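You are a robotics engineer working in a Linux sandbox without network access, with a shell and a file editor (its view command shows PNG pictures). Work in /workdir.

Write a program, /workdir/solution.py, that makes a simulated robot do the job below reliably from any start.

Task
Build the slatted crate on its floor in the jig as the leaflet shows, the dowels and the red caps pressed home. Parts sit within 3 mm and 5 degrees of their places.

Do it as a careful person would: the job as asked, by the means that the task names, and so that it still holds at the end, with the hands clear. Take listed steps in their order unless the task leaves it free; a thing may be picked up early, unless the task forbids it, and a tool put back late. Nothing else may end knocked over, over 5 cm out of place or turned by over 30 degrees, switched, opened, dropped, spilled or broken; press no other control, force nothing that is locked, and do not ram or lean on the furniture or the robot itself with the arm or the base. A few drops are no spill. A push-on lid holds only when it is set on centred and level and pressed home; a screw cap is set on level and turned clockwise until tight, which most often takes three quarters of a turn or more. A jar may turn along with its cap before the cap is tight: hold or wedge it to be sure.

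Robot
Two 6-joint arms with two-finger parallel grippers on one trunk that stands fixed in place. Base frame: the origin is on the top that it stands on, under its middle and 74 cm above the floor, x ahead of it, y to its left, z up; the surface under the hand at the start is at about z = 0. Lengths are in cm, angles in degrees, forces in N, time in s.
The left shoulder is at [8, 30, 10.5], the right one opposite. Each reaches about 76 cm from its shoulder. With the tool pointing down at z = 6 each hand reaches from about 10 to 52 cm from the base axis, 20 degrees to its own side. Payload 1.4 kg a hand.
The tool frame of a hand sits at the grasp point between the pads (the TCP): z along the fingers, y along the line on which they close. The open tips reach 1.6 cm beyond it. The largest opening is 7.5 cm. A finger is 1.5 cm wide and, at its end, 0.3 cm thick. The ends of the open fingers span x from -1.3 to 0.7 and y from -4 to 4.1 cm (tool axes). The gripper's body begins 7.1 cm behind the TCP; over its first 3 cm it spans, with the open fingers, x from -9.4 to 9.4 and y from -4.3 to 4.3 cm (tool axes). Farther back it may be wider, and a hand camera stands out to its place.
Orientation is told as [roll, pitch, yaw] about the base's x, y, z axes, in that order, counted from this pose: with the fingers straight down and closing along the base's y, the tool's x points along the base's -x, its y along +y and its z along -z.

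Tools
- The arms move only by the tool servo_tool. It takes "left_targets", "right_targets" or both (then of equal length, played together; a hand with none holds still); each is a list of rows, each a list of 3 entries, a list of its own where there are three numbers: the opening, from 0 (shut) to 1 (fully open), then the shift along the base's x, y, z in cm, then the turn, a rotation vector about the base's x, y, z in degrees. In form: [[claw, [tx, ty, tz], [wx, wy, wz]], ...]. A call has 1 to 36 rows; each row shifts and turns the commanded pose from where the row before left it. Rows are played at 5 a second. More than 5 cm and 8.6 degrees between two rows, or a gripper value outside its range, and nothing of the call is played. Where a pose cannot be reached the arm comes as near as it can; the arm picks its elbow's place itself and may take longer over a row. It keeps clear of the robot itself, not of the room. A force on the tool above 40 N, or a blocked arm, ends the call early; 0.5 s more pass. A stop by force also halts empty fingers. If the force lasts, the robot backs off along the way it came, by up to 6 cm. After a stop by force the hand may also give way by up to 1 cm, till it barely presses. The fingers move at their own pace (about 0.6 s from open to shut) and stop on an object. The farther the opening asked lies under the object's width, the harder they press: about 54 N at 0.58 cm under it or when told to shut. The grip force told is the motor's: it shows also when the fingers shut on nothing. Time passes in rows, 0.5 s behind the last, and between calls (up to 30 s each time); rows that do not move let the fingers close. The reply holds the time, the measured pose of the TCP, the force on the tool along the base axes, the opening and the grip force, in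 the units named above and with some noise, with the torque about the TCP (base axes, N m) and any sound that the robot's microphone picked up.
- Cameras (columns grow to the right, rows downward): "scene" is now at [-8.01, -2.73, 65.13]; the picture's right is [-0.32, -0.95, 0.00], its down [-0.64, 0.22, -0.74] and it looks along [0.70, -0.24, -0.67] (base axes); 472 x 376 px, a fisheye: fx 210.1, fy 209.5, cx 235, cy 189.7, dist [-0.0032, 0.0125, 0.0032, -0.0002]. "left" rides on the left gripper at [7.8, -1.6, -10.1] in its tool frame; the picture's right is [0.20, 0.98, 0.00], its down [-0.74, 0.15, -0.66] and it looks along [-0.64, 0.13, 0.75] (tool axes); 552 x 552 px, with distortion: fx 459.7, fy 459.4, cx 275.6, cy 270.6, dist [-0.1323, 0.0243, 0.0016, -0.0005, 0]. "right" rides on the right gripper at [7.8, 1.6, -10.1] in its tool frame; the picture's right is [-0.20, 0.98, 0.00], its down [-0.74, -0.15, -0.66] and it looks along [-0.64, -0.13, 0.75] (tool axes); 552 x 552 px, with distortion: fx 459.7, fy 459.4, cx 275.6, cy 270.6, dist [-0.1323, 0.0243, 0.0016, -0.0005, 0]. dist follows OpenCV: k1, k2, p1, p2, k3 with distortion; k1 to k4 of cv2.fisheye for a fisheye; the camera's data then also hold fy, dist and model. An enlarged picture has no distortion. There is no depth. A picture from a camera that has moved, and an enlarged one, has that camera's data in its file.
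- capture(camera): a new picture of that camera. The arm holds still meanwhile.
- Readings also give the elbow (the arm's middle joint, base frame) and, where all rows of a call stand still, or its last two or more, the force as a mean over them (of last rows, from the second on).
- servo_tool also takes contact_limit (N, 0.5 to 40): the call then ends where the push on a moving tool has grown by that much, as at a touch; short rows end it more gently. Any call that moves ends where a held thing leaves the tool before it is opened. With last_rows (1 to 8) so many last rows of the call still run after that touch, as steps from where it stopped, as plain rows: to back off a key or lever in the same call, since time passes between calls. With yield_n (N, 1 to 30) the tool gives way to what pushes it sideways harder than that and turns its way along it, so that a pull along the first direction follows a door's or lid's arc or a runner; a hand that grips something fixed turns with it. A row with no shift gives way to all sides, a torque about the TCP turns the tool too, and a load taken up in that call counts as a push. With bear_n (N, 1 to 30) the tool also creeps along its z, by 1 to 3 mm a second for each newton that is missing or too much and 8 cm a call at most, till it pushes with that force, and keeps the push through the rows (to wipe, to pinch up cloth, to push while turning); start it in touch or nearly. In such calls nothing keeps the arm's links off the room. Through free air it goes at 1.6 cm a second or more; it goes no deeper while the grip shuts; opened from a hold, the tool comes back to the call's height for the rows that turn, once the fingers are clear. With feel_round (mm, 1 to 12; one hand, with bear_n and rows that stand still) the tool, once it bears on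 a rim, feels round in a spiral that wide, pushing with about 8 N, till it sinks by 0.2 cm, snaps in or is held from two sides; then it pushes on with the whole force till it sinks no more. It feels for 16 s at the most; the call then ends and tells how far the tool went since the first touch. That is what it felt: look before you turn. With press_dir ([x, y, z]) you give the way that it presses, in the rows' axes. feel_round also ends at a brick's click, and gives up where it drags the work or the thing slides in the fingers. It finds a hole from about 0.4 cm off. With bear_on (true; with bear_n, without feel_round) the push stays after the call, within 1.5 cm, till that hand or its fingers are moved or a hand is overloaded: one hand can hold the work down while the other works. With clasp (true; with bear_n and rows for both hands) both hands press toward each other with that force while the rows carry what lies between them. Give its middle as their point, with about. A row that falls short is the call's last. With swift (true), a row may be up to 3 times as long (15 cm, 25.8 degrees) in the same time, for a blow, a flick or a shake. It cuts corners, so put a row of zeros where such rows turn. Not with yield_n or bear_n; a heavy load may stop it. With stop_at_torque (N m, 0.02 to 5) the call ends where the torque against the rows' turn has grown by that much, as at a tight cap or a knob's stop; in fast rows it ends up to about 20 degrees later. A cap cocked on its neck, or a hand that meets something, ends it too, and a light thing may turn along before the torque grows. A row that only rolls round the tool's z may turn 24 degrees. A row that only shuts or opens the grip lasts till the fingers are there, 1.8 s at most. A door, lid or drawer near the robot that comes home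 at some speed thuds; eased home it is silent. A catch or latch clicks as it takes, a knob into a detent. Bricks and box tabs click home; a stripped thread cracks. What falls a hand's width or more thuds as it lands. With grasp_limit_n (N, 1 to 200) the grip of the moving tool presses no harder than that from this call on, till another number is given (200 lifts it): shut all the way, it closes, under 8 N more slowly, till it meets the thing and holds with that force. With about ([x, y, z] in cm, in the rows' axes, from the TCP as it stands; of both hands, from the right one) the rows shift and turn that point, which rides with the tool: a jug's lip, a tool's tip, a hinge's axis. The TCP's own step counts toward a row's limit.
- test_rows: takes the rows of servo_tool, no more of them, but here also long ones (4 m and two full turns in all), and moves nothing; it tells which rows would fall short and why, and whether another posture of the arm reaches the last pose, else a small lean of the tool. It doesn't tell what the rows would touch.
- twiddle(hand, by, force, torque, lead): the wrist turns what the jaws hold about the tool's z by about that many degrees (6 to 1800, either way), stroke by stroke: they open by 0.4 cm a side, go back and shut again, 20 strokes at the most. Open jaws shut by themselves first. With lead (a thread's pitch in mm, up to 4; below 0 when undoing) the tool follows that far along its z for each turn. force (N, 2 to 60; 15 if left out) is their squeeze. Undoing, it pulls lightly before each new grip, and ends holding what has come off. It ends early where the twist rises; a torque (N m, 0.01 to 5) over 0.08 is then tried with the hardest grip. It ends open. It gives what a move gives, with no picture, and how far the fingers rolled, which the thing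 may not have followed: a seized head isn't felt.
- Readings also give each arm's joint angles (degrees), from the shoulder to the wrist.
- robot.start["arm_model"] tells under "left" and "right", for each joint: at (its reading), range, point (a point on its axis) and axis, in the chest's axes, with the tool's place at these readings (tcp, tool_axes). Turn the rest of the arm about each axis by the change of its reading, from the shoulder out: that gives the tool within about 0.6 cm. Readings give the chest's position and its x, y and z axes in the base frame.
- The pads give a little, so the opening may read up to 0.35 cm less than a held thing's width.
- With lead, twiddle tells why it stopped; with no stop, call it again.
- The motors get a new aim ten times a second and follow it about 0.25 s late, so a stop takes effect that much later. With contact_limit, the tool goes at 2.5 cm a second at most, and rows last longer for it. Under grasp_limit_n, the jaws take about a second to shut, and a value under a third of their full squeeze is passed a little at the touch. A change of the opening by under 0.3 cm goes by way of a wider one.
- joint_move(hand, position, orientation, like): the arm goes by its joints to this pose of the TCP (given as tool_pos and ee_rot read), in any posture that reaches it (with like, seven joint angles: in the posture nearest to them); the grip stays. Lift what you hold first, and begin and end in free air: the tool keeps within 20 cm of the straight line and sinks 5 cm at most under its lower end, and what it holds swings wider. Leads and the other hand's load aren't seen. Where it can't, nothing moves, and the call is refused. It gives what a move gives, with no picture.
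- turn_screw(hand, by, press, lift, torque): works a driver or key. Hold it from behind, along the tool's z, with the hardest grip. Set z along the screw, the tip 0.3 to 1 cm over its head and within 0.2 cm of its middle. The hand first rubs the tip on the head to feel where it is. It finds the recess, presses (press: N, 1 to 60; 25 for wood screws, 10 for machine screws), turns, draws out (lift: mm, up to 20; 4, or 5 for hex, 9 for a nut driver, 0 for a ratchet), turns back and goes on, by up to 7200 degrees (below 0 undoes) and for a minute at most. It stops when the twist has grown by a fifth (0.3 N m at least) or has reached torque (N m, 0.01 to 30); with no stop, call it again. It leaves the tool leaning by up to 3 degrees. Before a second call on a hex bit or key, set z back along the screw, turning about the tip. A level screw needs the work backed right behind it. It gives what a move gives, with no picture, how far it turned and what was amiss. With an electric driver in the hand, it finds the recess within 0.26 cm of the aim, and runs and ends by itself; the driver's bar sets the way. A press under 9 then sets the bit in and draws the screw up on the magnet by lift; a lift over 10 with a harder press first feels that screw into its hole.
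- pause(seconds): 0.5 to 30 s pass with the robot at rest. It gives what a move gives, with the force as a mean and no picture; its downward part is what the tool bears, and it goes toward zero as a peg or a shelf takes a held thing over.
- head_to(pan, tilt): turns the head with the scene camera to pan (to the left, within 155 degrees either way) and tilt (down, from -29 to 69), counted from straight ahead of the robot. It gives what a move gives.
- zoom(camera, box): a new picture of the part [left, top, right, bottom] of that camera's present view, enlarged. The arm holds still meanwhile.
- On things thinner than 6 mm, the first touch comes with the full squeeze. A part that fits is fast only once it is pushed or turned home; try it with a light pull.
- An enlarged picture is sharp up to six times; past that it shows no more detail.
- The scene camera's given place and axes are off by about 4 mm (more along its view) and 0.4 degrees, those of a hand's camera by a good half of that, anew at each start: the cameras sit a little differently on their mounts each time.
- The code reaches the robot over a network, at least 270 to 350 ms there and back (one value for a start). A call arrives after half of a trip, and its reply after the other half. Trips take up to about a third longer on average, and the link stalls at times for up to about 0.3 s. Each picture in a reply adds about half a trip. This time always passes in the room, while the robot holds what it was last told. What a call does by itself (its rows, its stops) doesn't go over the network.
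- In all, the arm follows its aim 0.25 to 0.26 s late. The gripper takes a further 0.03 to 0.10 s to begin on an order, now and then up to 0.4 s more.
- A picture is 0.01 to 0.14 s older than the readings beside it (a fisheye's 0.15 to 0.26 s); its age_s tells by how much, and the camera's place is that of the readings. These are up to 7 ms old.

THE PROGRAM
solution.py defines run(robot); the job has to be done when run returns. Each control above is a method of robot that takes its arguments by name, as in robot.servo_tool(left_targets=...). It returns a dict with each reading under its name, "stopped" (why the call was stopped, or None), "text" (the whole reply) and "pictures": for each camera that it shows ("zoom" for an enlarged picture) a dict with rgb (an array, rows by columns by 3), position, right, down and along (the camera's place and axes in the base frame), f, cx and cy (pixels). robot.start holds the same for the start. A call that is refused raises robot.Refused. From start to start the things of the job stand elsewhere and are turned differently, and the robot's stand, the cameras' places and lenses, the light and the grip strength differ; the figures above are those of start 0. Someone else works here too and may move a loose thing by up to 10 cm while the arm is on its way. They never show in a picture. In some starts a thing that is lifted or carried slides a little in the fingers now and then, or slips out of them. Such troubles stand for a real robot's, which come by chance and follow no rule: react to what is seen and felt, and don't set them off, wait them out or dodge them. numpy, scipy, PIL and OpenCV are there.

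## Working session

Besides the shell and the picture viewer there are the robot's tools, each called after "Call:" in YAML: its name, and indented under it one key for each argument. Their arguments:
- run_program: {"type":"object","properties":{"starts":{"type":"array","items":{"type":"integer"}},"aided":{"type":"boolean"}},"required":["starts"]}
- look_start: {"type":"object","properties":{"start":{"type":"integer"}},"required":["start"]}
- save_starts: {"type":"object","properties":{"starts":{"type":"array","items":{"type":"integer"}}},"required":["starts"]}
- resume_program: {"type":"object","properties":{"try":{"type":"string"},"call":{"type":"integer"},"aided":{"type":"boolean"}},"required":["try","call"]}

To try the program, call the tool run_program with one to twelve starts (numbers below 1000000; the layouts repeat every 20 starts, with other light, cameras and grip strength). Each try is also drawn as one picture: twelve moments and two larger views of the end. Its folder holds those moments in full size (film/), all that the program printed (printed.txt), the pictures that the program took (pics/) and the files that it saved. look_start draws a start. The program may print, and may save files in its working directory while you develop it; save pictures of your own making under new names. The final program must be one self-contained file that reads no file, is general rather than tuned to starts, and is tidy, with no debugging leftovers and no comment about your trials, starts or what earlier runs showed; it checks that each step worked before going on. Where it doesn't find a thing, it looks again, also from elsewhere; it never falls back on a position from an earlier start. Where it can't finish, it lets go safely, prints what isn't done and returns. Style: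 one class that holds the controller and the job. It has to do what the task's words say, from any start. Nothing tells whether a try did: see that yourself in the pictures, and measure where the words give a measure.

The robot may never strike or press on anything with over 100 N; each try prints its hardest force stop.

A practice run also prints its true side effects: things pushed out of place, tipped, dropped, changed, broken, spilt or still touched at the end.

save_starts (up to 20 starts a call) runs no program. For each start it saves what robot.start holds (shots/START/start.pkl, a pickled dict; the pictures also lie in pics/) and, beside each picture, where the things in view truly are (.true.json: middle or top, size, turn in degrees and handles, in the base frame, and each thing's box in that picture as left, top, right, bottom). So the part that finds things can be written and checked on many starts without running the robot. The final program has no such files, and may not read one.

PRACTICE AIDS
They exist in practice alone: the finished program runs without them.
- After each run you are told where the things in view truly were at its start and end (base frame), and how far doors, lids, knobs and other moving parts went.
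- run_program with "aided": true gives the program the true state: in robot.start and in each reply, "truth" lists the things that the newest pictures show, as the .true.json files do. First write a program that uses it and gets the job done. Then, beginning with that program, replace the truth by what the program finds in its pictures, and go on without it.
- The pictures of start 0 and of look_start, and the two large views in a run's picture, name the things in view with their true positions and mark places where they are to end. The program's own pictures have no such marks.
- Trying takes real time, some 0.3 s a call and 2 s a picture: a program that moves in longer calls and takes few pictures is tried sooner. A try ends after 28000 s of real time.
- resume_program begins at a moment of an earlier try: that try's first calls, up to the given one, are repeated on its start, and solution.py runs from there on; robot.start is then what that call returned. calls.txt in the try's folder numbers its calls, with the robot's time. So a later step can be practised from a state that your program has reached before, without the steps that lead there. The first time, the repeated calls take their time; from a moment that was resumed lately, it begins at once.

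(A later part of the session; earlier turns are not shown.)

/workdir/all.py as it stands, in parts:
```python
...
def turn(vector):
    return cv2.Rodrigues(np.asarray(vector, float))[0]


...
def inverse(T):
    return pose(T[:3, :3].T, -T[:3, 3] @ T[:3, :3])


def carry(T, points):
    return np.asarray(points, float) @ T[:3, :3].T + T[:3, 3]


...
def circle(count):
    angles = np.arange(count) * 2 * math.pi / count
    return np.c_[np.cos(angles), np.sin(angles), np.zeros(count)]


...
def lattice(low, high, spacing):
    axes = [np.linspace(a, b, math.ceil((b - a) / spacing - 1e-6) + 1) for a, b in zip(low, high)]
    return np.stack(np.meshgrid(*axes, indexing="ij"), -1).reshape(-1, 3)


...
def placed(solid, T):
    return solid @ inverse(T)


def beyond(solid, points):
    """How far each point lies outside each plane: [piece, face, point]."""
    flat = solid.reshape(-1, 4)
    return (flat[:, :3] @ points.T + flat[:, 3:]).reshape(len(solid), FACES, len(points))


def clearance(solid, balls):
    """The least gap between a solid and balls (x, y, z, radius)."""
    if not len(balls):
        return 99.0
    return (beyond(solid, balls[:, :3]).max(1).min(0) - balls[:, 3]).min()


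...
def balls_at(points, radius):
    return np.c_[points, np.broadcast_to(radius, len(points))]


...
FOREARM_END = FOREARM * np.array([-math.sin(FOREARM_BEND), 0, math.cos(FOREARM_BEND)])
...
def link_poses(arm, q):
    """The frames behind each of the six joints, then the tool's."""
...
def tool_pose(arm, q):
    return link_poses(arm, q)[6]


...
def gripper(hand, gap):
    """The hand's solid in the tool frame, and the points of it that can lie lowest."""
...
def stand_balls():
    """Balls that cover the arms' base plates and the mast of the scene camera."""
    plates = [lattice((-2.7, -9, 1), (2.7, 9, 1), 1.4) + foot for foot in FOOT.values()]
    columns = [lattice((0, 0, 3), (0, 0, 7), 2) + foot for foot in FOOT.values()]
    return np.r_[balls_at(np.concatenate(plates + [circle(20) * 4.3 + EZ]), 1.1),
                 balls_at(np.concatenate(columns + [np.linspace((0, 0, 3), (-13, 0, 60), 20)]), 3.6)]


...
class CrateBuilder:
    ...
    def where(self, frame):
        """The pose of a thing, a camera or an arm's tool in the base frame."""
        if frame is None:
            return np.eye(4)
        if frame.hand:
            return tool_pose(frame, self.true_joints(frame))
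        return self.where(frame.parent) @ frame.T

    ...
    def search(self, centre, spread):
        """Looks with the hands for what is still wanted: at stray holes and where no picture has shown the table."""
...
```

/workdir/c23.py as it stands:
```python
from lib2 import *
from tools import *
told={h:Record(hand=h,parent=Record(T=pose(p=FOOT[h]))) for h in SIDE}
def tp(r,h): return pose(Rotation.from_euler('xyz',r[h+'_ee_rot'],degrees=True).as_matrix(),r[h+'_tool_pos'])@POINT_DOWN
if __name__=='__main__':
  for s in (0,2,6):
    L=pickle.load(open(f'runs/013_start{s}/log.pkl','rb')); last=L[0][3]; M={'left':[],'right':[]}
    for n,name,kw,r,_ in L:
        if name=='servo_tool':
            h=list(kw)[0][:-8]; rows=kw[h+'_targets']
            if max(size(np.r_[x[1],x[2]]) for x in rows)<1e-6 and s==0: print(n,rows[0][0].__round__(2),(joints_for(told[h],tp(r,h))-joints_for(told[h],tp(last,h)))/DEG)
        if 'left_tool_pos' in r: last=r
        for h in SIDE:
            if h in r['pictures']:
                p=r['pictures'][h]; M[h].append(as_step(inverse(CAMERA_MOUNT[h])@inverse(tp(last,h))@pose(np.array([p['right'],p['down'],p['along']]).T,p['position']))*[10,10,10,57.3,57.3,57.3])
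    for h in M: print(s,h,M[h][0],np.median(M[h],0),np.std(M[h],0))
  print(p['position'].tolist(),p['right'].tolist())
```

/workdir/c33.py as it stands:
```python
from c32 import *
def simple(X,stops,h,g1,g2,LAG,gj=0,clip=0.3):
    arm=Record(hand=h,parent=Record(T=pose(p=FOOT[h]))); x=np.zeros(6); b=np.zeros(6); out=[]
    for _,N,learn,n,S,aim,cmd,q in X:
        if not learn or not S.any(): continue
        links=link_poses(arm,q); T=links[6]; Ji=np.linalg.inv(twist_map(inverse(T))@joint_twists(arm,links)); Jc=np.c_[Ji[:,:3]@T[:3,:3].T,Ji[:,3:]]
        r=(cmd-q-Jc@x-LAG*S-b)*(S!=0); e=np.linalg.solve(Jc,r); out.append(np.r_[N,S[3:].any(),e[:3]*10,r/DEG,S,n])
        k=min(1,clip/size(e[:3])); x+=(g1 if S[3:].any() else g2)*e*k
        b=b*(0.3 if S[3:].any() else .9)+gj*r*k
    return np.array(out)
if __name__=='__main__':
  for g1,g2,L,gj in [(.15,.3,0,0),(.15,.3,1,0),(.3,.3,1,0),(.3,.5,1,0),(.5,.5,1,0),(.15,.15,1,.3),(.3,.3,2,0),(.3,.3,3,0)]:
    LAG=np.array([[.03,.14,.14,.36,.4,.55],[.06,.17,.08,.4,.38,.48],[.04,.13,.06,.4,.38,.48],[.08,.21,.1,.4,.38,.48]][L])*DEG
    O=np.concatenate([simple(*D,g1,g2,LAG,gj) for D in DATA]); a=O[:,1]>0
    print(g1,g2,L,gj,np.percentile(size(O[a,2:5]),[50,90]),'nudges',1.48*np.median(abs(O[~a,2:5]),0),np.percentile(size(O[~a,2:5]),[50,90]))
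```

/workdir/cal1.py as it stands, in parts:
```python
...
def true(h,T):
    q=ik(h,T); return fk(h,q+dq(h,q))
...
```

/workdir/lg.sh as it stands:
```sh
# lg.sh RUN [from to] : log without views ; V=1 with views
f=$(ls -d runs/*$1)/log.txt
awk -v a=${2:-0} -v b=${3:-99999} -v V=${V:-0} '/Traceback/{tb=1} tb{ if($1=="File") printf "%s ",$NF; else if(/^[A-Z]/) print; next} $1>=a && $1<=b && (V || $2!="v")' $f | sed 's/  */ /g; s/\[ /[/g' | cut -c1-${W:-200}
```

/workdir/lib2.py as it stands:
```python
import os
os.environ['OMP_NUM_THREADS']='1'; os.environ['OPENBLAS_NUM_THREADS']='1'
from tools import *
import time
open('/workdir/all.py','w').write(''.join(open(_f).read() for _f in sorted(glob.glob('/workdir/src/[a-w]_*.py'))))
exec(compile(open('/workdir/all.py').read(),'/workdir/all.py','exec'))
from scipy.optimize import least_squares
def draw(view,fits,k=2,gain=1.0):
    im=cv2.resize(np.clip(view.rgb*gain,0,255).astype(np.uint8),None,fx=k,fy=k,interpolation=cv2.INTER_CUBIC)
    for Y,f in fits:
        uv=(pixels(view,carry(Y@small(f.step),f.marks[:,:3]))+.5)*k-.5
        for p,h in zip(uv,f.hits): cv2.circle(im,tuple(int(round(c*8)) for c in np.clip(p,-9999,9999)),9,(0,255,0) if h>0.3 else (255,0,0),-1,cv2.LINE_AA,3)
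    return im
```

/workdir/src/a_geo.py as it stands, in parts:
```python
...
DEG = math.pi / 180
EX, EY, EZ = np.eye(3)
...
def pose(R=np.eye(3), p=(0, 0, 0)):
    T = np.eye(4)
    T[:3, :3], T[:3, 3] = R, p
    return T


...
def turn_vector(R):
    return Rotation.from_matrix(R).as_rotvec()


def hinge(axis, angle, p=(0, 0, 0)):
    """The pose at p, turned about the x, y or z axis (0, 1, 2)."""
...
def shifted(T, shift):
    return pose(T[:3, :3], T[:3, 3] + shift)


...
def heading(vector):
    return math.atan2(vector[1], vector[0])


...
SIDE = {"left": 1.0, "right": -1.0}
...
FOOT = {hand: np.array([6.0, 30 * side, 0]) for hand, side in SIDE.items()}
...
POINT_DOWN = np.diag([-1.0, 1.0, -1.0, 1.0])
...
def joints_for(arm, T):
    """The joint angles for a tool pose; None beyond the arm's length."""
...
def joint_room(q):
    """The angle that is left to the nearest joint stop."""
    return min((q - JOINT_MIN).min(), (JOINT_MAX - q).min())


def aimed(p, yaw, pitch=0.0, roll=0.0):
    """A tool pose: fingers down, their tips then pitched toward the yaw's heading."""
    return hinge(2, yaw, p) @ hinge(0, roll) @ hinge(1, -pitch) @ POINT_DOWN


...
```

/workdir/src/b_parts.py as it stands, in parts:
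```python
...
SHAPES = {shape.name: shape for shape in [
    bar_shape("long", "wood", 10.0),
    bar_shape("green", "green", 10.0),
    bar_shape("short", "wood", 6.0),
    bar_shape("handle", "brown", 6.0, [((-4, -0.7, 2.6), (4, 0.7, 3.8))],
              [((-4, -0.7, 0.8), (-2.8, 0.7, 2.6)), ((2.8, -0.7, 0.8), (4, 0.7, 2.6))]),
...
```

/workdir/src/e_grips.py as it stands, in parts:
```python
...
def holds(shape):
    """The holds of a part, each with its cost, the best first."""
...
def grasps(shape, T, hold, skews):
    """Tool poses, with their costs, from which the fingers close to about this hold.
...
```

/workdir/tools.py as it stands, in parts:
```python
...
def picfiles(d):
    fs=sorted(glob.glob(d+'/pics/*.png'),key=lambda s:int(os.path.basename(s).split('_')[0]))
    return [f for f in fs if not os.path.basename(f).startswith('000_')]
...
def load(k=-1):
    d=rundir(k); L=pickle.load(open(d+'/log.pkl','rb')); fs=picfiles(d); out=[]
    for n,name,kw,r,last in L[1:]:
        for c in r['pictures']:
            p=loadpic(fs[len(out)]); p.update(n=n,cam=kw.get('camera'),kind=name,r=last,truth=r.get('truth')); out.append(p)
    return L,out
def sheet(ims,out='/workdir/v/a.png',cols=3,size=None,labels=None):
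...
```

```bash
cd /workdir && grep -h "pick" runs/017_start0/log.txt | tail -2 | cut -c1-200; W=170 sh lg.sh 018_start218 455 500 | grep -v settled; V=1 W=250 sh lg.sh 018_start208 361 373;  python vv.py 018_start204 1316 1317 1318 1325 size=380 cols=4; python - <<'E'
import pickle
L=pickle.load(open('runs/018_start208/log.pkl','rb'))
for n in range(361,377):
    print(n,L[n][1],L[n][3].get('time_s'),[(t['centre'],t['yaw']) for t in L[n][3].get('truth',[]) if 'long' in t['name'] and t['centre'][1]>55 and 25<t['centre'][0]<38])
E
```

```text
    self.pick(plan)
  File "solution.py", line 1694, in pick
455 ! ['heard: snap']
455 press 25 True [-0.6 0.1 -6.9] [1.4, 0.7, 21.3] [0.2 0.2 -0.2 0.3 0.1 -0. ]
464 fit_bar ('long', (0, 1), 0) === t 697.3 real 1098
464 pick left long [22. 35.1 0.8] cost 2.5 gap 4.4 at [-0.5 0. 1.3] pitch/roll [30.1 0. ] q [2. -18. 145. 53. 120. 88.]
480 thread left
489 line_up [-0.1 0.5 -0.2] [0.9 -0.2 0.2]
490 feed [-0.2 0.5 2.7] -5.5 [3.3, -2.0, 7.2]
491 entered 1.0 [-0.1 0.8 -1.2]
491 SETBACK the left arm can't get there @ fit_bar thread glide
491 set_down left
492 ! ['stopped in row 7 (left hand): the held thing left the tool; the commanded pose is now the measured one']
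492 SETBACK the left arm stopped (stopped in row 7 (left hand): the held thing left the tool; the commanded pose is now the measured one) @ recover free_hand set_down tra
495 locate long [46.2 8.9 18.4]
361 v 361 r f0:65 g9:77 g10:72 l11:81 l12:77 d16:79 d17:78 d18:69 d19:89 l20:60 | d16[1,0,0] d17[1,0,0] d18[1,0,0] d19[1,0,-1]
361 fit_bar ('long', (2, 3), 0) === t 719.6 real 1020
361 pick left long [33.6 63.6 0.8] cost 3.1 gap 4.4 at [-3.8 0. 1.2] pitch/roll [10.1 0. ] q [-55. 47. 63. 64. 97. 40.]
363 v 363 l g9:68 g10:74 l12:81 | d16[1,0,0] d17[1,0,0] d18[1,0,0] d19[1,0,-1]
372 SETBACK the fingers didn't close on the long @ fit_bar fetch pick grip
361 capture None [([33.5, 63.6, 0.8], -85.0)]
362 servo_tool 725.8 [([33.5, 63.6, 0.8], -85.0)]
363 capture None [([33.5, 63.6, 0.8], -85.0)]
364 servo_tool 728.5 [([34.8, 69.4, 0.8], -81.0)]
365 servo_tool 731.4 [([34.8, 69.4, 0.8], -81.0)]
366 servo_tool 733.5 [([34.8, 69.4, 0.8], -81.0)]
367 servo_tool 735.6 [([34.8, 69.4, 0.8], -81.0)]
368 servo_tool 737.7 [([34.8, 69.4, 0.8], -81.0)]
369 servo_tool 739.9 [([34.8, 69.4, 0.8], -81.0)]
370 servo_tool 742.1 [([34.9, 69.4, 0.8], -81.0)]
371 servo_tool 743.7 [([34.6, 69.4, 0.8], -81.0)]
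372 servo_tool 745.0 [([34.6, 69.4, 0.8], -81.0)]
373 servo_tool 746.5 [([34.6, 69.4, 0.8], -81.0)]
374 servo_tool 748.0 [([35.6, 69.4, 0.8], -82.0)]
375 servo_tool 750.7 [([35.6, 69.4, 0.8], -82.0)]
376 servo_tool 755.4 [([35.6, 69.4, 0.8], -82.0)]
```

View /workdir/v/a.png

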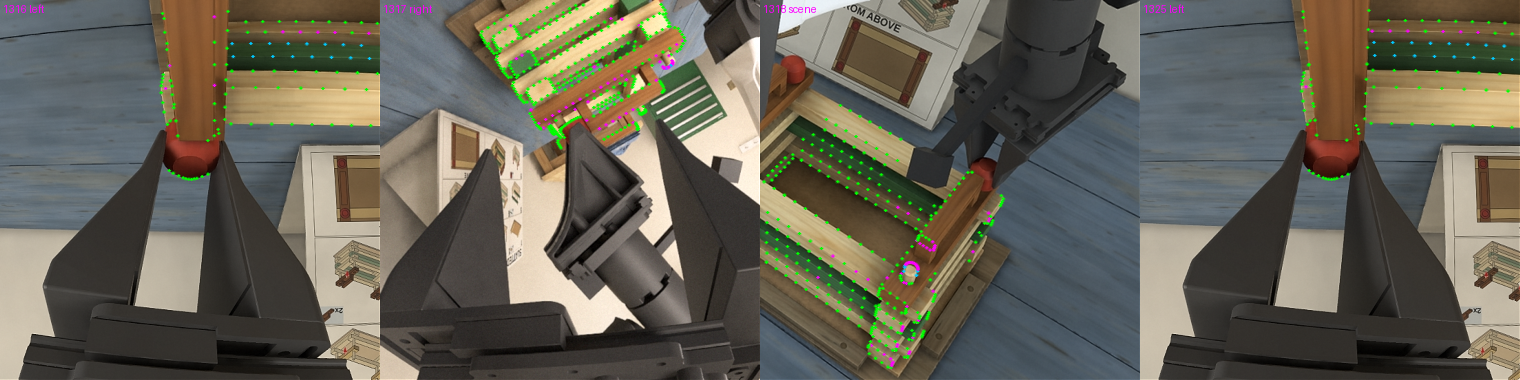

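```bash
cd /workdir && cp solution.py keep_018.py && cat src/a_geo.py > solution.py && cat >> solution.py <<'E'

import pickle
def run(robot):
    r=robot.start; h='left'; arm=Record(hand=h,parent=Record(T=pose(p=FOOT[h])))
    T0=pose(Rotation.from_euler('xyz',r[h+'_ee_rot'],degrees=True).as_matrix(),r[h+'_tool_pos'])@POINT_DOWN
    g=np.random.default_rng(int(abs(r['left_tool_pos'][1])*1000)); out=[]
    while len(out)<170:
        z=g.choice([1.5,2,2,4,8,13]); pitch=g.uniform(-25,50)*DEG; yaw=g.uniform(-110,110)*DEG
        if len(out)<120:
            sw=g.uniform(-115,115)*DEG; u=np.array([math.cos(sw),math.sin(sw),0]); P=[FOOT[h]+u*x+z*EZ for x in np.linspace(24,7,35)]
        else:
            y=g.uniform(-25,18); sw=heading(np.array([0,y-30,0])); P=[np.array([x,y,z]) for x in np.linspace(20,-5.5,35)]
        Ts=[aimed(p,sw+yaw,pitch) for p in P]; Q=[joints_for(arm,T) for T in Ts]
        ok=[q is not None and joint_room(q)>1*DEG for q in Q]+[False]; n=ok.index(False)
        if n<12: continue
        rows=[]; A=T0
        for T in Ts[:n]:
            rows.append([0.55,(T-A)[:3,3].tolist(),(turn_vector(T[:3,:3]@A[:3,:3].T)/DEG).tolist()]); A=T
        try: t=robot.test_rows(left_targets=rows)['text']
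        except robot.Refused as e: t='REF '+str(e)
        out.append((np.array(Q[:n]),t))
    pickle.dump(out,open('self.pkl','wb'))
    print([t[:500] for q,t in out if 'body' in t][:1])
E
```

```text
(no output)
```

Call:
run_program:
  starts: [0,1,2]
  aided: true

```text
start 0: the program ran to its end; ended at 61 s after 170 calls; force stops 0; side effects: none; picture: runs/019_start0/film.png
truly, at the start (base frame, cm): long drilled slat middle [22.9, 21.3, 0.8], turned 86.0 degrees; long drilled slat middle [38.3, 20.7, 0.8], turned -87.0 degrees; short drilled slat middle [19.4, -37.6, 0.8], turned 43.0 degrees; short drilled slat middle [61.7, -39.6, 0.8], turned -56.0 degrees; green slat middle [27.8, 20.0, 0.8], turned -90.0 degrees; green slat middle [44.9, 18.5, 0.8], turned -95.0 degrees; short drilled slat middle [14.7, -4.3, 0.8], turned 88.0 degrees; short drilled slat middle [57.6, -18.2, 0.8], turned -35.0 degrees; long drilled slat middle [49.8, 20.0, 0.8], turned -90.0 degrees; long drilled slat middle [33.3, 20.0, 0.8], turned -90.0 degrees; crate handle middle [38.6, -36.7, 2.3], turned -85.0 degrees; crate handle middle [49.9, -35.3, 2.3], turned -87.0 degrees; corner dowel middle [23.8, -51.0, 6.8], turned -90.0 degrees; dowel cap middle [20.2, -14.9, 1.1], turned -169.0 degrees; dowel cap middle [31.6, -41.8, 1.1], turned -142.0 degrees; dowel cap middle [20.3, 5.4, 1.1], turned 32.0 degrees
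truly, at the end (base frame, cm): long drilled slat middle [22.9, 21.3, 0.8], turned 86.0 degrees; long drilled slat middle [38.3, 20.7, 0.8], turned -87.0 degrees; short drilled slat middle [19.4, -37.6, 0.8], turned 43.0 degrees; short drilled slat middle [61.7, -39.6, 0.8], turned -56.0 degrees; green slat middle [27.8, 20.0, 0.8], turned -90.0 degrees; green slat middle [44.9, 18.5, 0.8], turned -95.0 degrees; short drilled slat middle [14.7, -4.3, 0.8], turned 88.0 degrees; short drilled slat middle [57.6, -18.2, 0.8], turned -35.0 degrees; long drilled slat middle [49.8, 20.0, 0.8], turned -90.0 degrees; long drilled slat middle [33.3, 20.0, 0.8], turned -90.0 degrees; crate handle middle [38.6, -36.7, 2.3], turned -85.0 degrees; crate handle middle [49.9, -35.3, 2.3], turned -87.0 degrees; corner dowel middle [23.8, -51.0, 6.8], turned -90.0 degrees; dowel cap middle [20.2, -14.9, 1.1], turned -169.0 degrees; dowel cap middle [31.6, -41.8, 1.1], turned -142.0 degrees; dowel cap middle [20.3, 5.4, 1.1], turned 32.0 degrees
["left hand would fall short: row 22, 23, 24, 25, 26, 27, 28, 29 (row 22: the arm would meet the robot's body; short by 0.6 cm and 0.0 degrees; no clear posture reaches the last pose from here)"]

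start 1: the program ran to its end; ended at 62 s after 170 calls; force stops 0; side effects: none; picture: runs/019_start1/film.png
truly, at the start (base frame, cm): long drilled slat middle [13.0, 50.6, 0.8], turned -134.0 degrees; long drilled slat middle [38.3, 40.0, 0.8], turned -91.0 degrees; short drilled slat middle [9.2, -6.5, 0.8], turned 85.0 degrees; short drilled slat middle [55.6, 1.6, 0.8], turned 92.0 degrees; green slat middle [28.4, 40.1, 0.8], turned -86.0 degrees; green slat middle [45.2, 42.0, 0.8], turned -88.0 degrees; short drilled slat middle [48.8, -7.5, 0.8], turned 74.0 degrees; short drilled slat middle [24.3, -16.8, 0.8], turned -130.0 degrees; long drilled slat middle [50.4, 41.9, 0.8], turned -90.0 degrees; long drilled slat middle [33.3, 40.0, 0.8], turned -90.0 degrees; crate handle middle [38.8, -16.1, 2.3], turned 70.0 degrees; crate handle middle [58.6, -31.1, 2.3], turned 14.0 degrees; corner dowel middle [23.8, -31.0, 6.8], turned -90.0 degrees; corner dowel middle [28.8, -30.9, 6.8], turned -91.0 degrees; corner dowel middle [33.8, -31.0, 6.8], turned -85.0 degrees; corner dowel middle [38.8, -31.0, 6.8], turned -90.0 degrees
truly, at the end (base frame, cm): long drilled slat middle [13.0, 50.6, 0.8], turned -134.0 degrees; long drilled slat middle [38.3, 40.0, 0.8], turned -91.0 degrees; short drilled slat middle [9.2, -6.5, 0.8], turned 85.0 degrees; short drilled slat middle [55.6, 1.6, 0.8], turned 92.0 degrees; green slat middle [28.4, 40.1, 0.8], turned -86.0 degrees; green slat middle [45.2, 42.0, 0.8], turned -88.0 degrees; short drilled slat middle [48.8, -7.5, 0.8], turned 74.0 degrees; short drilled slat middle [24.3, -16.8, 0.8], turned -130.0 degrees; long drilled slat middle [50.4, 41.9, 0.8], turned -90.0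 degrees; long drilled slat middle [33.3, 40.0, 0.8], turned -90.0 degrees; crate handle middle [38.8, -16.1, 2.3], turned 70.0 degrees; crate handle middle [58.6, -31.1, 2.3], turned 14.0 degrees; corner dowel middle [23.8, -31.0, 6.8], turned -90.0 degrees; corner dowel middle [28.8, -30.9, 6.8], turned -91.0 degrees; corner dowel middle [33.8, -31.0, 6.8], turned -85.0 degrees; corner dowel middle [38.8, -31.0, 6.8], turned -90.0 degrees
["left hand would fall short: row 21, 22, 23, 24, 25, 26, 27, 28, 29, 30, 31, 32, 33, 34, 35 (row 21: the arm would meet the robot's body; short by 0.4 cm and 0.0 degrees; no clear posture reaches the last pose from here)"]

start 2: the program ran to its end; ended at 53 s after 170 calls; force stops 0; side effects: none; picture: runs/019_start2/film.png
truly, at the start (base frame, cm): long drilled slat middle [10.3, -2.5, 0.8], turned 98.0 degrees; long drilled slat middle [39.3, 11.9, 0.8], turned -85.0 degrees; short drilled slat middle [16.0, -33.5, 0.8], turned -96.0 degrees; short drilled slat middle [33.8, -46.9, 0.8], turned -89.0 degrees; green slat middle [17.1, -1.0, 0.8], turned -92.0 degrees; green slat middle [44.6, 11.2, 0.8], turned -90.0 degrees; short drilled slat middle [19.6, -48.7, 0.8], turned 8.0 degrees; long drilled slat middle [49.4, 8.5, 0.8], turned -91.0 degrees; long drilled slat middle [29.8, 12.9, 0.8], turned -67.0 degrees; crate handle middle [60.0, -29.2, 2.3], turned 100.0 degrees; crate handle middle [55.2, -53.2, 2.3], turned -40.0 degrees; corner dowel middle [23.8, -61.0, 6.8], turned -90.0 degrees; corner dowel middle [28.8, -61.0, 6.8], turned -90.0 degrees; corner dowel middle [33.8, -61.0, 6.8], turned -90.0 degrees; dowel cap middle [21.6, -33.3, 1.1], turned 47.0 degrees; dowel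 cap middle [21.7, -12.2, 1.1], turned 10.0 degrees
truly, at the end (base frame, cm): long drilled slat middle [10.3, -2.5, 0.8], turned 98.0 degrees; long drilled slat middle [39.3, 11.9, 0.8], turned -85.0 degrees; short drilled slat middle [16.0, -33.5, 0.8], turned -96.0 degrees; short drilled slat middle [33.8, -46.9, 0.8], turned -89.0 degrees; green slat middle [17.1, -1.0, 0.8], turned -92.0 degrees; green slat middle [44.6, 11.2, 0.8], turned -90.0 degrees; short drilled slat middle [19.6, -48.7, 0.8], turned 8.0 degrees; long drilled slat middle [49.4, 8.5, 0.8], turned -91.0 degrees; long drilled slat middle [29.8, 12.9, 0.8], turned -67.0 degrees; crate handle middle [60.0, -29.2, 2.3], turned 100.0 degrees; crate handle middle [55.2, -53.2, 2.3], turned -40.0 degrees; corner dowel middle [23.8, -61.0, 6.8], turned -90.0 degrees; corner dowel middle [28.8, -61.0, 6.8], turned -90.0 degrees; corner dowel middle [33.8, -61.0, 6.8], turned -90.0 degrees; dowel cap middle [21.6, -33.3, 1.1], turned 47.0 degrees; dowel cap middle [21.7, -12.2, 1.1], turned 10.0 degrees
["left hand would fall short: row 24, 25, 26, 27, 28, 29, 30, 31, 32, 33, 34, 35 (row 24: the arm would meet the robot's body; short by 0.3 cm and 0.0 degrees; no clear posture reaches the last pose from here)"]
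```

```bash
cd /workdir && cat > c36.py <<'E'
from lib2 import *
import re,collections
arm=Record(hand='left',parent=Record(T=pose(p=FOOT['left'])))
B=[];FREE=[];C=collections.Counter()
for d in glob.glob('runs/019_*'):
    for i,(Q,t) in enumerate(pickle.load(open(d+'/self.pkl','rb'))):
        m=re.search(r'\(row (\d+): ([^;]*); short by ([\d.]+)',t); C[(i>=120,m.group(2) if m else t[:40])]+=1
        if m and 'body' in t:
            k=int(m.group(1))-1
            if k>0: B.append((i>=120,Q[k-1],Q[k])); FREE+=list(Q[:k])
        elif not m: FREE+=list(Q)
def parts(q):
    links=link_poses(arm,q); body=gripper('left',4.1); S=placed(body.solid,links[6]); SB=stand_balls()
    own=[balls_at(carry(links[1], np.outer(np.arange(0, 26, 3.5), EZ)), 3.3),balls_at(carry(links[2], np.outer((0.1, 0.3, 0.5), FOREARM_END)), 4.0),SB[SB[:,3]<2],SB[SB[:,3]>2]]
    return np.array([[clearance(s,b) for b in own] for s in (S[:6],S[6:7],S[7:8],S[8:])])
if __name__=='__main__':
    print(C)
    for mast in (0,1):
        D=collections.defaultdict(list)
        for m,a,b in B:
            if m==mast: P=parts(b); i,j=np.unravel_index(P.argmin(),P.shape); D[('finger','palm','col','cam')[i],('upper','fore','plate','column')[j]].append(P.min())
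        for k,v in D.items(): print(mast,k,len(v),np.percentile(v,[0,10,50,90,100]))
E
python c36.py
```

```text
Counter({(False, "the arm would meet the robot's body"): 300, (True, "the arm would meet the robot's body"): 128, (False, 'every row is in reach'): 47, (False, 'joint 6 at its end (1 is at the shoulder)'): 13, (True, 'the arm would meet the other arm'): 9, (True, 'joint 6 at its end (1 is at the shoulder)'): 8, (True, 'every row is in reach'): 5})
0 ('palm', 'upper') 80 [-0.07  0.67  1.75  2.74  3.11]
0 ('cam', 'upper') 74 [-0.96 -0.61  0.27  1.33  1.97]
0 ('finger', 'plate') 74 [-1.26 -0.21  1.86  2.7   3.08]
0 ('cam', 'column') 6 [-0.56 -0.48  0.91  2.23  2.34]
0 ('cam', 'plate') 10 [0.53 0.95 1.63 2.22 2.97]
0 ('finger', 'upper') 10 [0.58 0.6  0.8  1.13 1.27]
0 ('finger', 'column') 3 [0.06 0.14 0.46 0.81 0.89]
0 ('palm', 'plate') 3 [2.52 2.56 2.71 3.01 3.09]
0 ('palm', 'column') 1 [0.71 0.71 0.71 0.71 0.71]
1 ('palm', 'column') 45 [-3.18 -0.79  0.43  2.05  2.37]
1 ('cam', 'column') 23 [-2.28 -2.17 -1.01  0.75  1.36]
1 ('finger', 'column') 24 [-2.51 -1.89 -0.51  1.33  1.86]
1 ('finger', 'plate') 17 [-0.96 -0.55  1.87  2.89  3.  ]
1 ('palm', 'upper') 1 [2.25 2.25 2.25 2.25 2.25]
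1 ('cam', 'upper') 6 [-0.48 -0.48 -0.19  0.57  0.57]
1 ('col', 'fore') 1 [4.69 4.69 4.69 4.69 4.69]
1 ('cam', 'plate') 4 [-0.67 -0.66  0.29  2.36  2.84]
1 ('col', 'column') 2 [1.39 1.52 2.03 2.55 2.68]
1 ('palm', 'plate') 1 [2.7 2.7 2.7 2.7 2.7]
```

```bash
cd /workdir && cat > c37.py <<'E'
from c36 import *
from scipy.optimize import differential_evolution
plates=np.concatenate([lattice((-2.7, -9, 1), (2.7, 9, 1), 1.4) + f for f in FOOT.values()])
cols=np.concatenate([lattice((0, 0, 3), (0, 0, 7), 2) + f for f in FOOT.values()])
def feat(q):
    links=link_poses(arm,q); S=placed(gripper('left',4.1).solid,links[6])
    G=[carry(links[1],[[0,0,0]]),carry(links[1],[[0,-2,0],[0,2,0]]),carry(links[1], np.outer(np.arange(0, 26, 3.5), EZ)),plates,cols,circle(20)*4.3+EZ,np.linspace((0, 0, 3), (-13, 0, 60), 20)]
    return np.array([[clearance(s,balls_at(g,0)) for g in G] for s in (S[:6],S[6:8],S[8:])])
FB=np.array([feat(b) for m,a,b in B])
for per in (0,1):
    def res(x): return (FB-x[:7]-np.r_[0,x[7:]][:,None]*per).min((1,2))
    def cost(x): r=res(x); return np.where(r>0,25*r,-r).mean()
    r=differential_evolution(cost,[(0,8)]*7+[(-2,2)]*2,seed=0,tol=1e-4); print(r.x,np.percentile(res(r.x),[0,10,50,90,97,100]))
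# nearest parts to the stand in the layouts
import json
o=[]
for k in range(20):
    seen=set()
    for f in glob.glob(f'shots/{k}/pics/*.true.json'):
        J=json.load(open(f)); J=J if isinstance(J,list) else J.get('things',J)
        for t in J:
            if any(w in t['name'] for w in('slat','cap','handle')):
                c=np.array(t['centre']); y=t['yaw']*DEG; P=c+np.outer(np.linspace(-1,1,9)*(max(t['size'][:2])/2-1.2),[math.cos(y),math.sin(y),0])
                if tuple(c) not in seen: seen.add(tuple(c)); o.append((round(KDTree(np.r_[plates,circle(20)*4.3][:,:2]).query(c[:2])[0],1),k,t['name'][:9],c[:2].tolist(),t['yaw']))
print(*sorted(o)[:12],sep='\n')
E
python c37.py
```

```text
[ 6.05  3.81  2.87  4.13  2.61  3.54  4.99  0.91 -0.67] [-4.57 -2.96 -1.47 -0.18  0.01  3.53]
[ 4.31  3.3   3.96  4.14  3.25  3.71  3.06  1.91 -0.19] [-4.55 -2.44 -1.19 -0.21  0.    3.53]
(2.5, 14, 'short dri', [4.5, -18.5], 167.0)
(4.6, 15, 'short dri', [5.2, -43.6], 159.0)
(4.9, 5, 'short dri', [9.6, -43.8], -27.0)
(6.3, 2, 'long dril', [10.3, -2.5], 98.0)
(6.6, 5, 'crate han', [15.3, -23.5], -102.0)
(6.8, 12, 'dowel cap', [15.5, -23.5], -58.0)
(6.9, 11, 'dowel cap', [4.8, 14.1], -15.0)
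(6.9, 16, 'short dri', [8.0, 14.1], 48.0)
(7.0, 1, 'short dri', [9.2, -6.5], 85.0)
(7.0, 9, 'short dri', [12.4, 15.0], -118.0)
(7.2, 3, 'green sla', [15.9, 23.3], -85.0)
(7.3, 2, 'short dri', [16.0, -33.5], -96.0)
```

```bash
cd /workdir && cat > c38.py <<'E'
from c36 import *
# carve: space swept by the hand in postures that the robot takes as free
G=gripper('left',4.1); P=lattice((-10,-5,-14),(11,5,1.6),0.5); P=P[beyond(G.solid,P).max(1).min(0)<0.15]
X=np.concatenate([carry(tool_pose(arm,q),P).astype(np.float32) for q in FREE[::3]+[a for m,a,b in B]])
ims=[]
for z in (0.5,2,4,6,8,10,13,18):
    k=abs(X[:,2]-z)<0.7; im=np.full((480,280,3),255,np.uint8)
    u=((X[k,0]+12)*8).astype(int); v=((50-X[k,1])*8).astype(int); ok=(u>=0)&(u<280)&(v>=0)&(v<480); im[v[ok],u[ok]]=(120,160,255)
    cv2.rectangle(im,(int((2.2+12)*8),80),(int((9.8+12)*8),240),(255,0,0)); cv2.circle(im,(18*8,160),40,(255,0,0)); cv2.circle(im,(96,400),43,(255,0,0)); ims.append(im)
sheet(ims,cols=4,labels=(0.5,2,4,6,8,10,13,18))
E
python c38.py; grep "pick\|SETB" runs/018_start214/log.txt | tail -5 | cut -c1-200
```

```text
715 SETBACK the left arm stopped (out of reach) @ fit_bar fetch pick glide follow play
716 pick left short [  4.4 -18.5   0.8] cost 2.4 gap 4.4 at [-4.1 -0.   1.2] pitch/roll [2.9 0. ] q [92. 52. 53. 74. 91. 79.]
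720 SETBACK the left arm stopped (out of reach) @ fit_bar fetch pick glide follow play
721 pick left short [  4.4 -18.5   0.8] cost 2.4 gap 4.4 at [-4.1  0.   1.2] pitch/roll [2.9 0. ] q [92. 52. 53. 74. 91. 79.]
725 SETBACK the left arm stopped (out of reach) @ fit_bar fetch pick glide follow play
```

View /workdir/v/a.png

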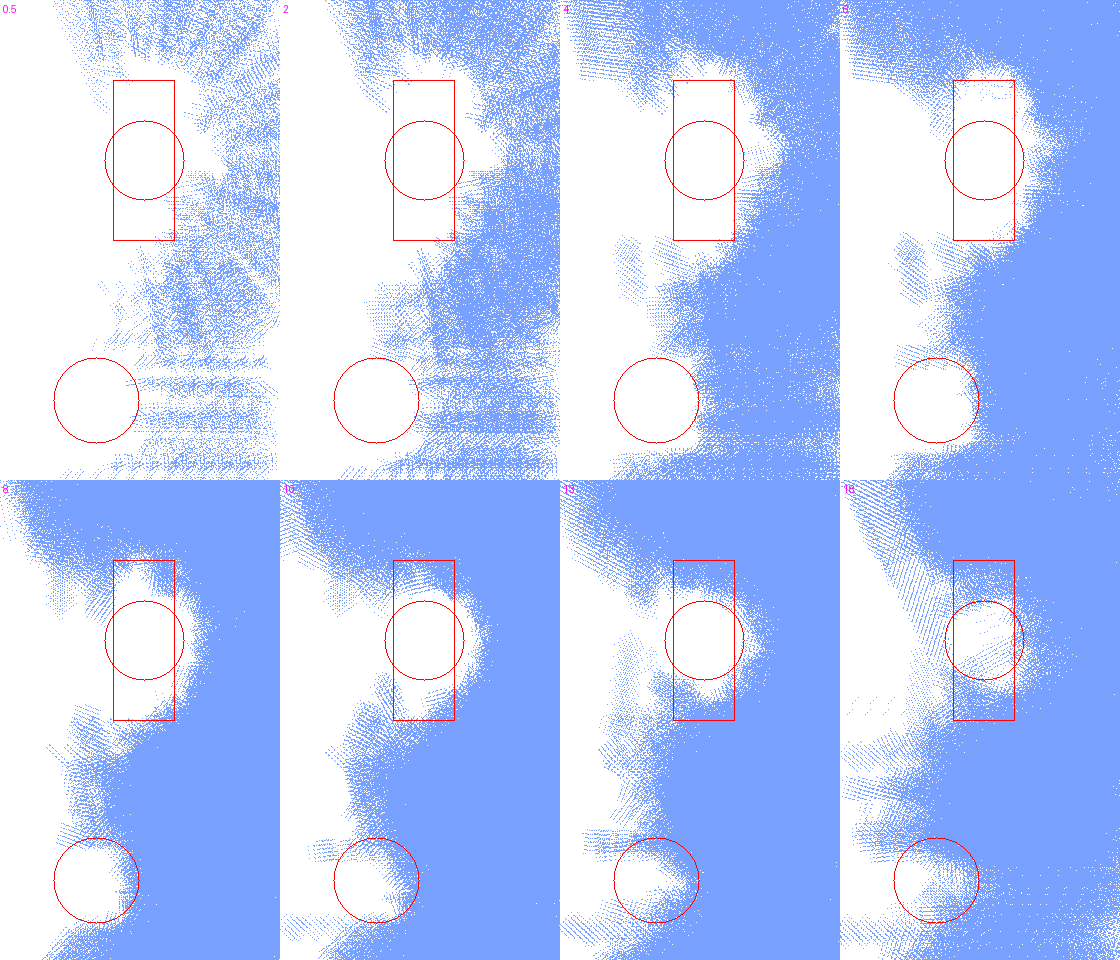

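```bash
cd /workdir && cat > c39.py <<'E'
from c36 import *
G=gripper('left',4.1).solid
def prep(q): L=link_poses(arm,q); return L[1],inverse(L[6])
def clear(Ti,balls):  # n x piece
    P=np.einsum('nij,nbj->nbi',Ti[:,:3,:3],balls[...,:3])+Ti[:,None,:3,3]
    return ((np.einsum('pfi,nbi->npfb',G[...,:3],P)+G[None,...,3:]).max(2)-balls[:,None,:,3]).min(2)
def model(x,L1,Ti,mast):
    n=len(Ti); f=FOOT['left']
    if mast: b=np.r_[[[x[0],0,x[1],x[2]]],np.linspace((x[3],0,3,x[4]),(x[5],0,30,x[6]),9)]
    else: b=np.array([[x[0],0,x[1],x[2]],[x[3],x[4],x[5],x[6]],[x[3],-x[4],x[5],x[6]],[0,0,x[7],x[8]]])+np.r_[f,0]
    b=np.tile(b,(n,1,1)); up=np.array([balls_at(carry(L,np.outer(np.arange(0,26,3.5),EZ)),x[9] if not mast else 4.3) for L in L1])
    c=clear(Ti,np.concatenate([b,up],1)); return (c-np.r_[[0]*6,[x[10]]*2,0,0]).min(1)
for mast,x0 in ((0,[0,3,7,0,6,1,6.5,9,6.5,4.3,.5]),(1,[0,0,7,0,4,-6,4,0,0,0,.5])):
    D=[prep((a+b)/2) for m,a,b in B if m==mast]; L1=np.array([d[0] for d in D]); Ti=np.array([d[1] for d in D])
    r=least_squares(lambda x:np.r_[model(x,L1,Ti,mast),.2*(x-x0)],x0,loss='soft_l1',f_scale=.5); print(r.x,np.percentile(r.fun[:len(D)],[0,3,10,50,90,97,100]))
E
python c39.py; python - <<'E'
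import sys; sys.path.insert(0,'/workdir')
from tools import *
fs=picfiles('runs/018_start214'); import pickle
V=[v for v in pickle.load(open('runs/018_start214/views.pkl','rb')) if 690<v[0]<725]; print([(v[0],v[2]) for v in V]); sheet([fs[V[-1][1]]],size=500)
E
```

```text
[ 5.99  5.03  1.11  0.69  5.97  2.82  4.22 11.86  4.06  3.31  1.38] [-1.88 -1.28 -0.79 -0.08  1.    1.35  1.81]
[-0.91  1.19  5.79  0.29  2.9  -8.82  2.23  0.   -0.    0.    1.02] [-2.51 -1.56 -1.18 -0.13  2.05  3.3   6.14]
[(694, 'right'), (698, 'left'), (703, 'left'), (708, 'left'), (713, 'left'), (718, 'left'), (723, 'left')]
```

View /workdir/v/a.png

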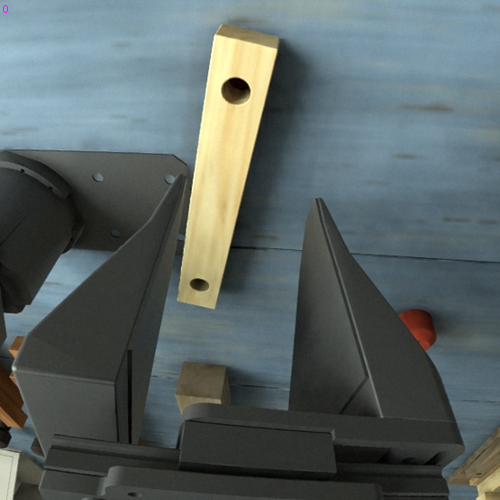

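```bash
cd /workdir && cat src/a_geo.py src/b_parts.py src/e_grips.py > solution.py && cat >> solution.py <<'E'

import pickle
def run(robot):
    r=robot.start; A={h:Record(hand=h,parent=Record(T=pose(p=FOOT[h]))) for h in SIDE}; C={}
    def rows(h,Ts,gap=7.5):
        return [[gap/7.5,(T-U)[:3,3].tolist(),(turn_vector(T[:3,:3]@U[:3,:3].T)/DEG).tolist()] for U,T in zip([C[h]]+Ts,Ts)]
    for h,arm in A.items():
        C[h]=pose(Rotation.from_euler('xyz',r[h+'_ee_rot'],degrees=True).as_matrix(),r[h+'_tool_pos'])@POINT_DOWN
        q=joints_for(arm,C[h]); up=np.array([0,32,30,80,90,0])*DEG
        Ts=[tool_pose(arm,x) for x in np.r_[np.linspace(q,up,9)[1:],np.linspace(up,up-np.eye(6)[0]*110*DEG,29)[1:]]]
        robot.servo_tool(**{h+'_targets':rows(h,Ts)}); C[h]=Ts[-1]
    S=SHAPES['short']; X=hinge(2,167*DEG,(4.5,-18.5,.8)); out=[]; cand=[]; SB=stand_balls()
    for h,arm in A.items():
        for c0,hold in holds(S):
            for c1,T in grasps(S,X,hold,(0,)):
                q=joints_for(arm,T); qa=joints_for(arm,shifted(T,5*EZ))
                if q is None or qa is None or min(joint_room(q),joint_room(qa))<2*DEG: continue
                L=link_poses(arm,q); own=balls_at(carry(L[1], np.outer(np.arange(0, 26, 3.5), EZ)), 3.3)
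                c=clearance(placed(gripper(h,3.6).solid,T),np.r_[SB,own])
                if c>0.2: cand.append((c0+c1,h,T,c,q))
    for k in np.random.default_rng(0).permutation(len(cand))[:330]:
        c,h,T,room,q=cand[k]; out.append((c,h,T,room,q,robot.test_rows(**{h+'_targets':rows(h,[T],3.6)})['text']))
    pickle.dump(out,open('self.pkl','wb')); print(len(cand))
E
```

```text
(no output)
```

Call:
run_program:
  starts: [14]
  aided: true

```text
start 14: the program ran to its end; ended at 136 s after 304 calls; force stops 0; side effects: none; picture: runs/020_start14/film.png
truly, at the start (base frame, cm): long drilled slat middle [19.0, 60.7, 0.8], turned -143.0 degrees; long drilled slat middle [39.6, 48.8, 0.8], turned -92.0 degrees; short drilled slat middle [27.9, -9.2, 0.8], turned -94.0 degrees; short drilled slat middle [39.8, -7.4, 0.8], turned 40.0 degrees; green slat middle [22.2, 21.5, 0.8], turned 95.0 degrees; green slat middle [44.3, 50.0, 0.8], turned -90.0 degrees; short drilled slat middle [4.5, -18.5, 0.8], turned 167.0 degrees; short drilled slat middle [55.1, -15.7, 0.8], turned 85.0 degrees; long drilled slat middle [49.1, 55.5, 0.8], turned -88.0 degrees; long drilled slat middle [33.2, 52.2, 0.8], turned -86.0 degrees; crate handle middle [11.8, 7.5, 2.3], turned -117.0 degrees; crate handle middle [63.5, 2.2, 2.3], turned 138.0 degrees; corner dowel middle [23.8, -21.0, 6.8], turned -90.0 degrees; corner dowel middle [28.8, -21.0, 6.8], turned -90.0 degrees; corner dowel middle [33.8, -21.0, 6.8], turned -90.0 degrees; corner dowel middle [38.8, -21.0, 6.8], turned -90.0 degrees
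truly, at the end (base frame, cm): long drilled slat middle [19.0, 60.7, 0.8], turned -143.0 degrees; long drilled slat middle [39.6, 48.8, 0.8], turned -92.0 degrees; short drilled slat middle [27.9, -9.2, 0.8], turned -94.0 degrees; short drilled slat middle [39.8, -7.4, 0.8], turned 40.0 degrees; green slat middle [22.2, 21.5, 0.8], turned 95.0 degrees; green slat middle [44.3, 50.0, 0.8], turned -90.0 degrees; short drilled slat middle [4.5, -18.5, 0.8], turned 167.0 degrees; short drilled slat middle [55.1, -15.7, 0.8], turned 85.0 degrees; long drilled slat middle [49.1, 55.5, 0.8], turned -88.0 degrees; long drilled slat middle [33.2, 52.2, 0.8], turned -86.0 degrees; crate handle middle [11.8, 7.5, 2.3], turned -117.0 degrees; crate handle middle [63.5, 2.2, 2.3], turned 138.0 degrees; corner dowel middle [23.8, -21.0, 6.8], turned -90.0 degrees; corner dowel middle [28.8, -21.0, 6.8], turned -90.0 degrees; corner dowel middle [33.8, -21.0, 6.8], turned -90.0 degrees; corner dowel middle [38.8, -21.0, 6.8], turned -90.0 degrees
302
```

```bash
cd /workdir && cat > c40.py <<'E'
from lib2 import *
import re,collections
O=pickle.load(open(glob.glob('runs/020_*/self.pkl')[0],'rb')); X=hinge(2,167*DEG,(4.5,-18.5,.8))
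C=collections.defaultdict(list)
for c,h,T,room,q,t in O: C[re.sub(r'-?[\d.]+','#',t)].append((c,(inverse(X)@T)[0,3],room))
for k,v in C.items(): v=np.array(v); print(len(v),k[:260],'\n    cost',v[:,0].min(),'along',np.unique(np.round(v[:,1]/2)*2),'room',np.percentile(v[:,2],[0,50,100]))
E
python c40.py
```

```text
24 right hand would fall short: row # (row #: joint # at its end (# is at the shoulder); short by # cm and # degrees; no clear posture reaches the last pose from here; it does with the tool turned by [#, #, #] degrees about the base axes) 
    cost 1.7861224489795917 along [4. 6.] room [0.22 1.43 2.75]
25 right hand would fall short: row # (row #: the arm would meet the robot's body; short by # cm and # degrees; no clear posture reaches the last pose from here; it does with the tool turned by [#, #, #] degrees about the base axes) 
    cost 2.2861224489795915 along [4. 6.] room [0.2  1.13 2.63]
15 left hand would fall short: row # (row #: joint #, # at its end (# is at the shoulder); short by # cm and # degrees; another posture of the arm reaches the last pose) 
    cost 3.036122448979592 along [4. 6.] room [1.38 2.82 3.36]
25 left hand would fall short: row # (row #: joint #, # at its end (# is at the shoulder); short by # cm and # degrees; no clear posture reaches the last pose from here; it does with the tool turned by [#, #, #] degrees about the base axes) 
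    cost 2.326122448979592 along [4. 6.] room [0.89 1.61 3.46]
9 left hand would fall short: row # (row #: joint # at its end (# is at the shoulder); short by # cm and # degrees; no clear posture reaches the last pose from here) 
    cost 4.139863945578231 along [2. 4.] room [0.21 0.33 1.02]
81 right hand would fall short: row # (row #: joint # at its end (# is at the shoulder); short by # cm and # degrees; another posture of the arm reaches the last pose) 
    cost 1.3261224489795918 along [4. 6.] room [0.26 1.9  3.69]
20 right hand would fall short: row # (row #: the arm would meet the robot's body; short by # cm and # degrees; no clear posture reaches the last pose from here) 
    cost 1.6761224489795918 along [2. 4. 6.] room [0.21 0.66 1.81]
46 left hand would fall short: row # (row #: joint # at its end (# is at the shoulder); short by # cm and # degrees; another posture of the arm reaches the last pose) 
    cost 2.2861224489795915 along [4. 6.] room [1.31 2.42 3.74]
43 left hand would fall short: row # (row #: joint # at its end (# is at the shoulder); short by # cm and # degrees; no clear posture reaches the last pose from here; it does with the tool turned by [#, #, #] degrees about the base axes) 
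    cost 1.7861224489795917 along [4. 6.] room [0.84 1.65 3.62]
3 right hand would fall short: row # (row #: joint # at its end (# is at the shoulder); short by # cm and # degrees; no clear posture reaches the last pose from here) 
    cost 3.326122448979592 along [2. 4.] room [0.21 1.37 1.56]
4 left hand would fall short: row # (row #: joint #, # at its end (# is at the shoulder); short by # cm and # degrees; no clear posture reaches the last pose from here) 
    cost 3.076122448979592 along [2. 4. 6.] room [0.21 0.48 0.7 ]
7 right hand would fall short: row # (row #: the arm would meet the robot's body; short by # cm and # degrees; another posture of the arm reaches the last pose) 
    cost 3.918775510204081 along [6.] room [0.24 0.45 2.04]
```

```bash
cd /workdir && cat > c41.py <<'E'
from c33 import *
from c23 import tp
LAG=np.array([.06,.17,.08,.4,.38,.48])*DEG
for s in (216,204,218):
    L=pickle.load(open(f'runs/018_start{s}/log.pkl','rb')); M=pickle.load(open(f'runs/018_start{s}/moves.pkl','rb'))
    for h in SIDE:
        arm=Record(hand=h,parent=Record(T=pose(p=FOOT[h]))); C=tp(L[0][3],h)
        def off(a,b): return np.median([np.r_[(tool_pose(arm,m[6]-LAG*m[4])-tool_pose(arm,m[7]))[:3,3]*10] for m in M if m[0]==h and m[2] and a<m[3]<b],0)
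        for n,name,kw,r,_ in L[1:]:
            if h+'_targets' in kw:
                for _,t,w in kw[h+'_targets']: C=pose(turn(np.array(w)*DEG)@C[:3,:3],C[:3,3]+t)
                if 'approached' in r['text']:
                    print(s,n,len(kw[h+'_targets']),[l[52:200] for l in r['text'].split('\n') if 'approach' in l],'\n   told-cmd',(tp(r,h)-C)[:3,3]*10,'belief-real before',off(n-60,n),'after',off(n,n+60))
                if r['stopped'] or 'approached' in r['text']: C=tp(r,h)
E
python c41.py 2>/dev/null | head -12
```

```text
216 402 9 [" can: row 6 (row 6: the arm would meet the robot's body; short by 0.3 cm and 0.0 degrees)"] 
   told-cmd [-1.35  2.73  9.88] belief-real before [ 0.09 -0.76  0.81] after [-0.53  3.41  1.57]
216 937 6 [' can: row 4 (row 4: joint 4 at its end (1 is at the shoulder); short by 0.4 cm and 0.0 degrees)'] 
   told-cmd [-1.56 -4.6  -3.64] belief-real before [ 0.97  5.42 -1.21] after [0.51 1.03 0.15]
204 735 6 [' can: row 3 (row 3: joint 4 at its end (1 is at the shoulder); short by 0.5 cm and 0.0 degrees)'] 
   told-cmd [  4.8   -0.32 -11.18] belief-real before [-3.13  0.37  2.8 ] after [ 1.32 -0.2  -1.36]
204 872 36 [' can: row 1 (row 1: joint 4 at its end (1 is at the shoulder); short by 0.3 cm and 1.0 degrees)'] 
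   told-cmd [ 159.19  253.61 -105.15] belief-real before [ 0.72  0.76 -3.21] after [-1.29 -0.25 -1.68]
218 1314 36 ["m can: row 1 (row 1: the arm can't take that pose from this posture; short by 0.9 cm and 1.0 degrees)"] 
   told-cmd [-747.31 -704.2    16.  ] belief-real before [4.47 1.15 1.41] after [0.01 0.79 3.05]
```

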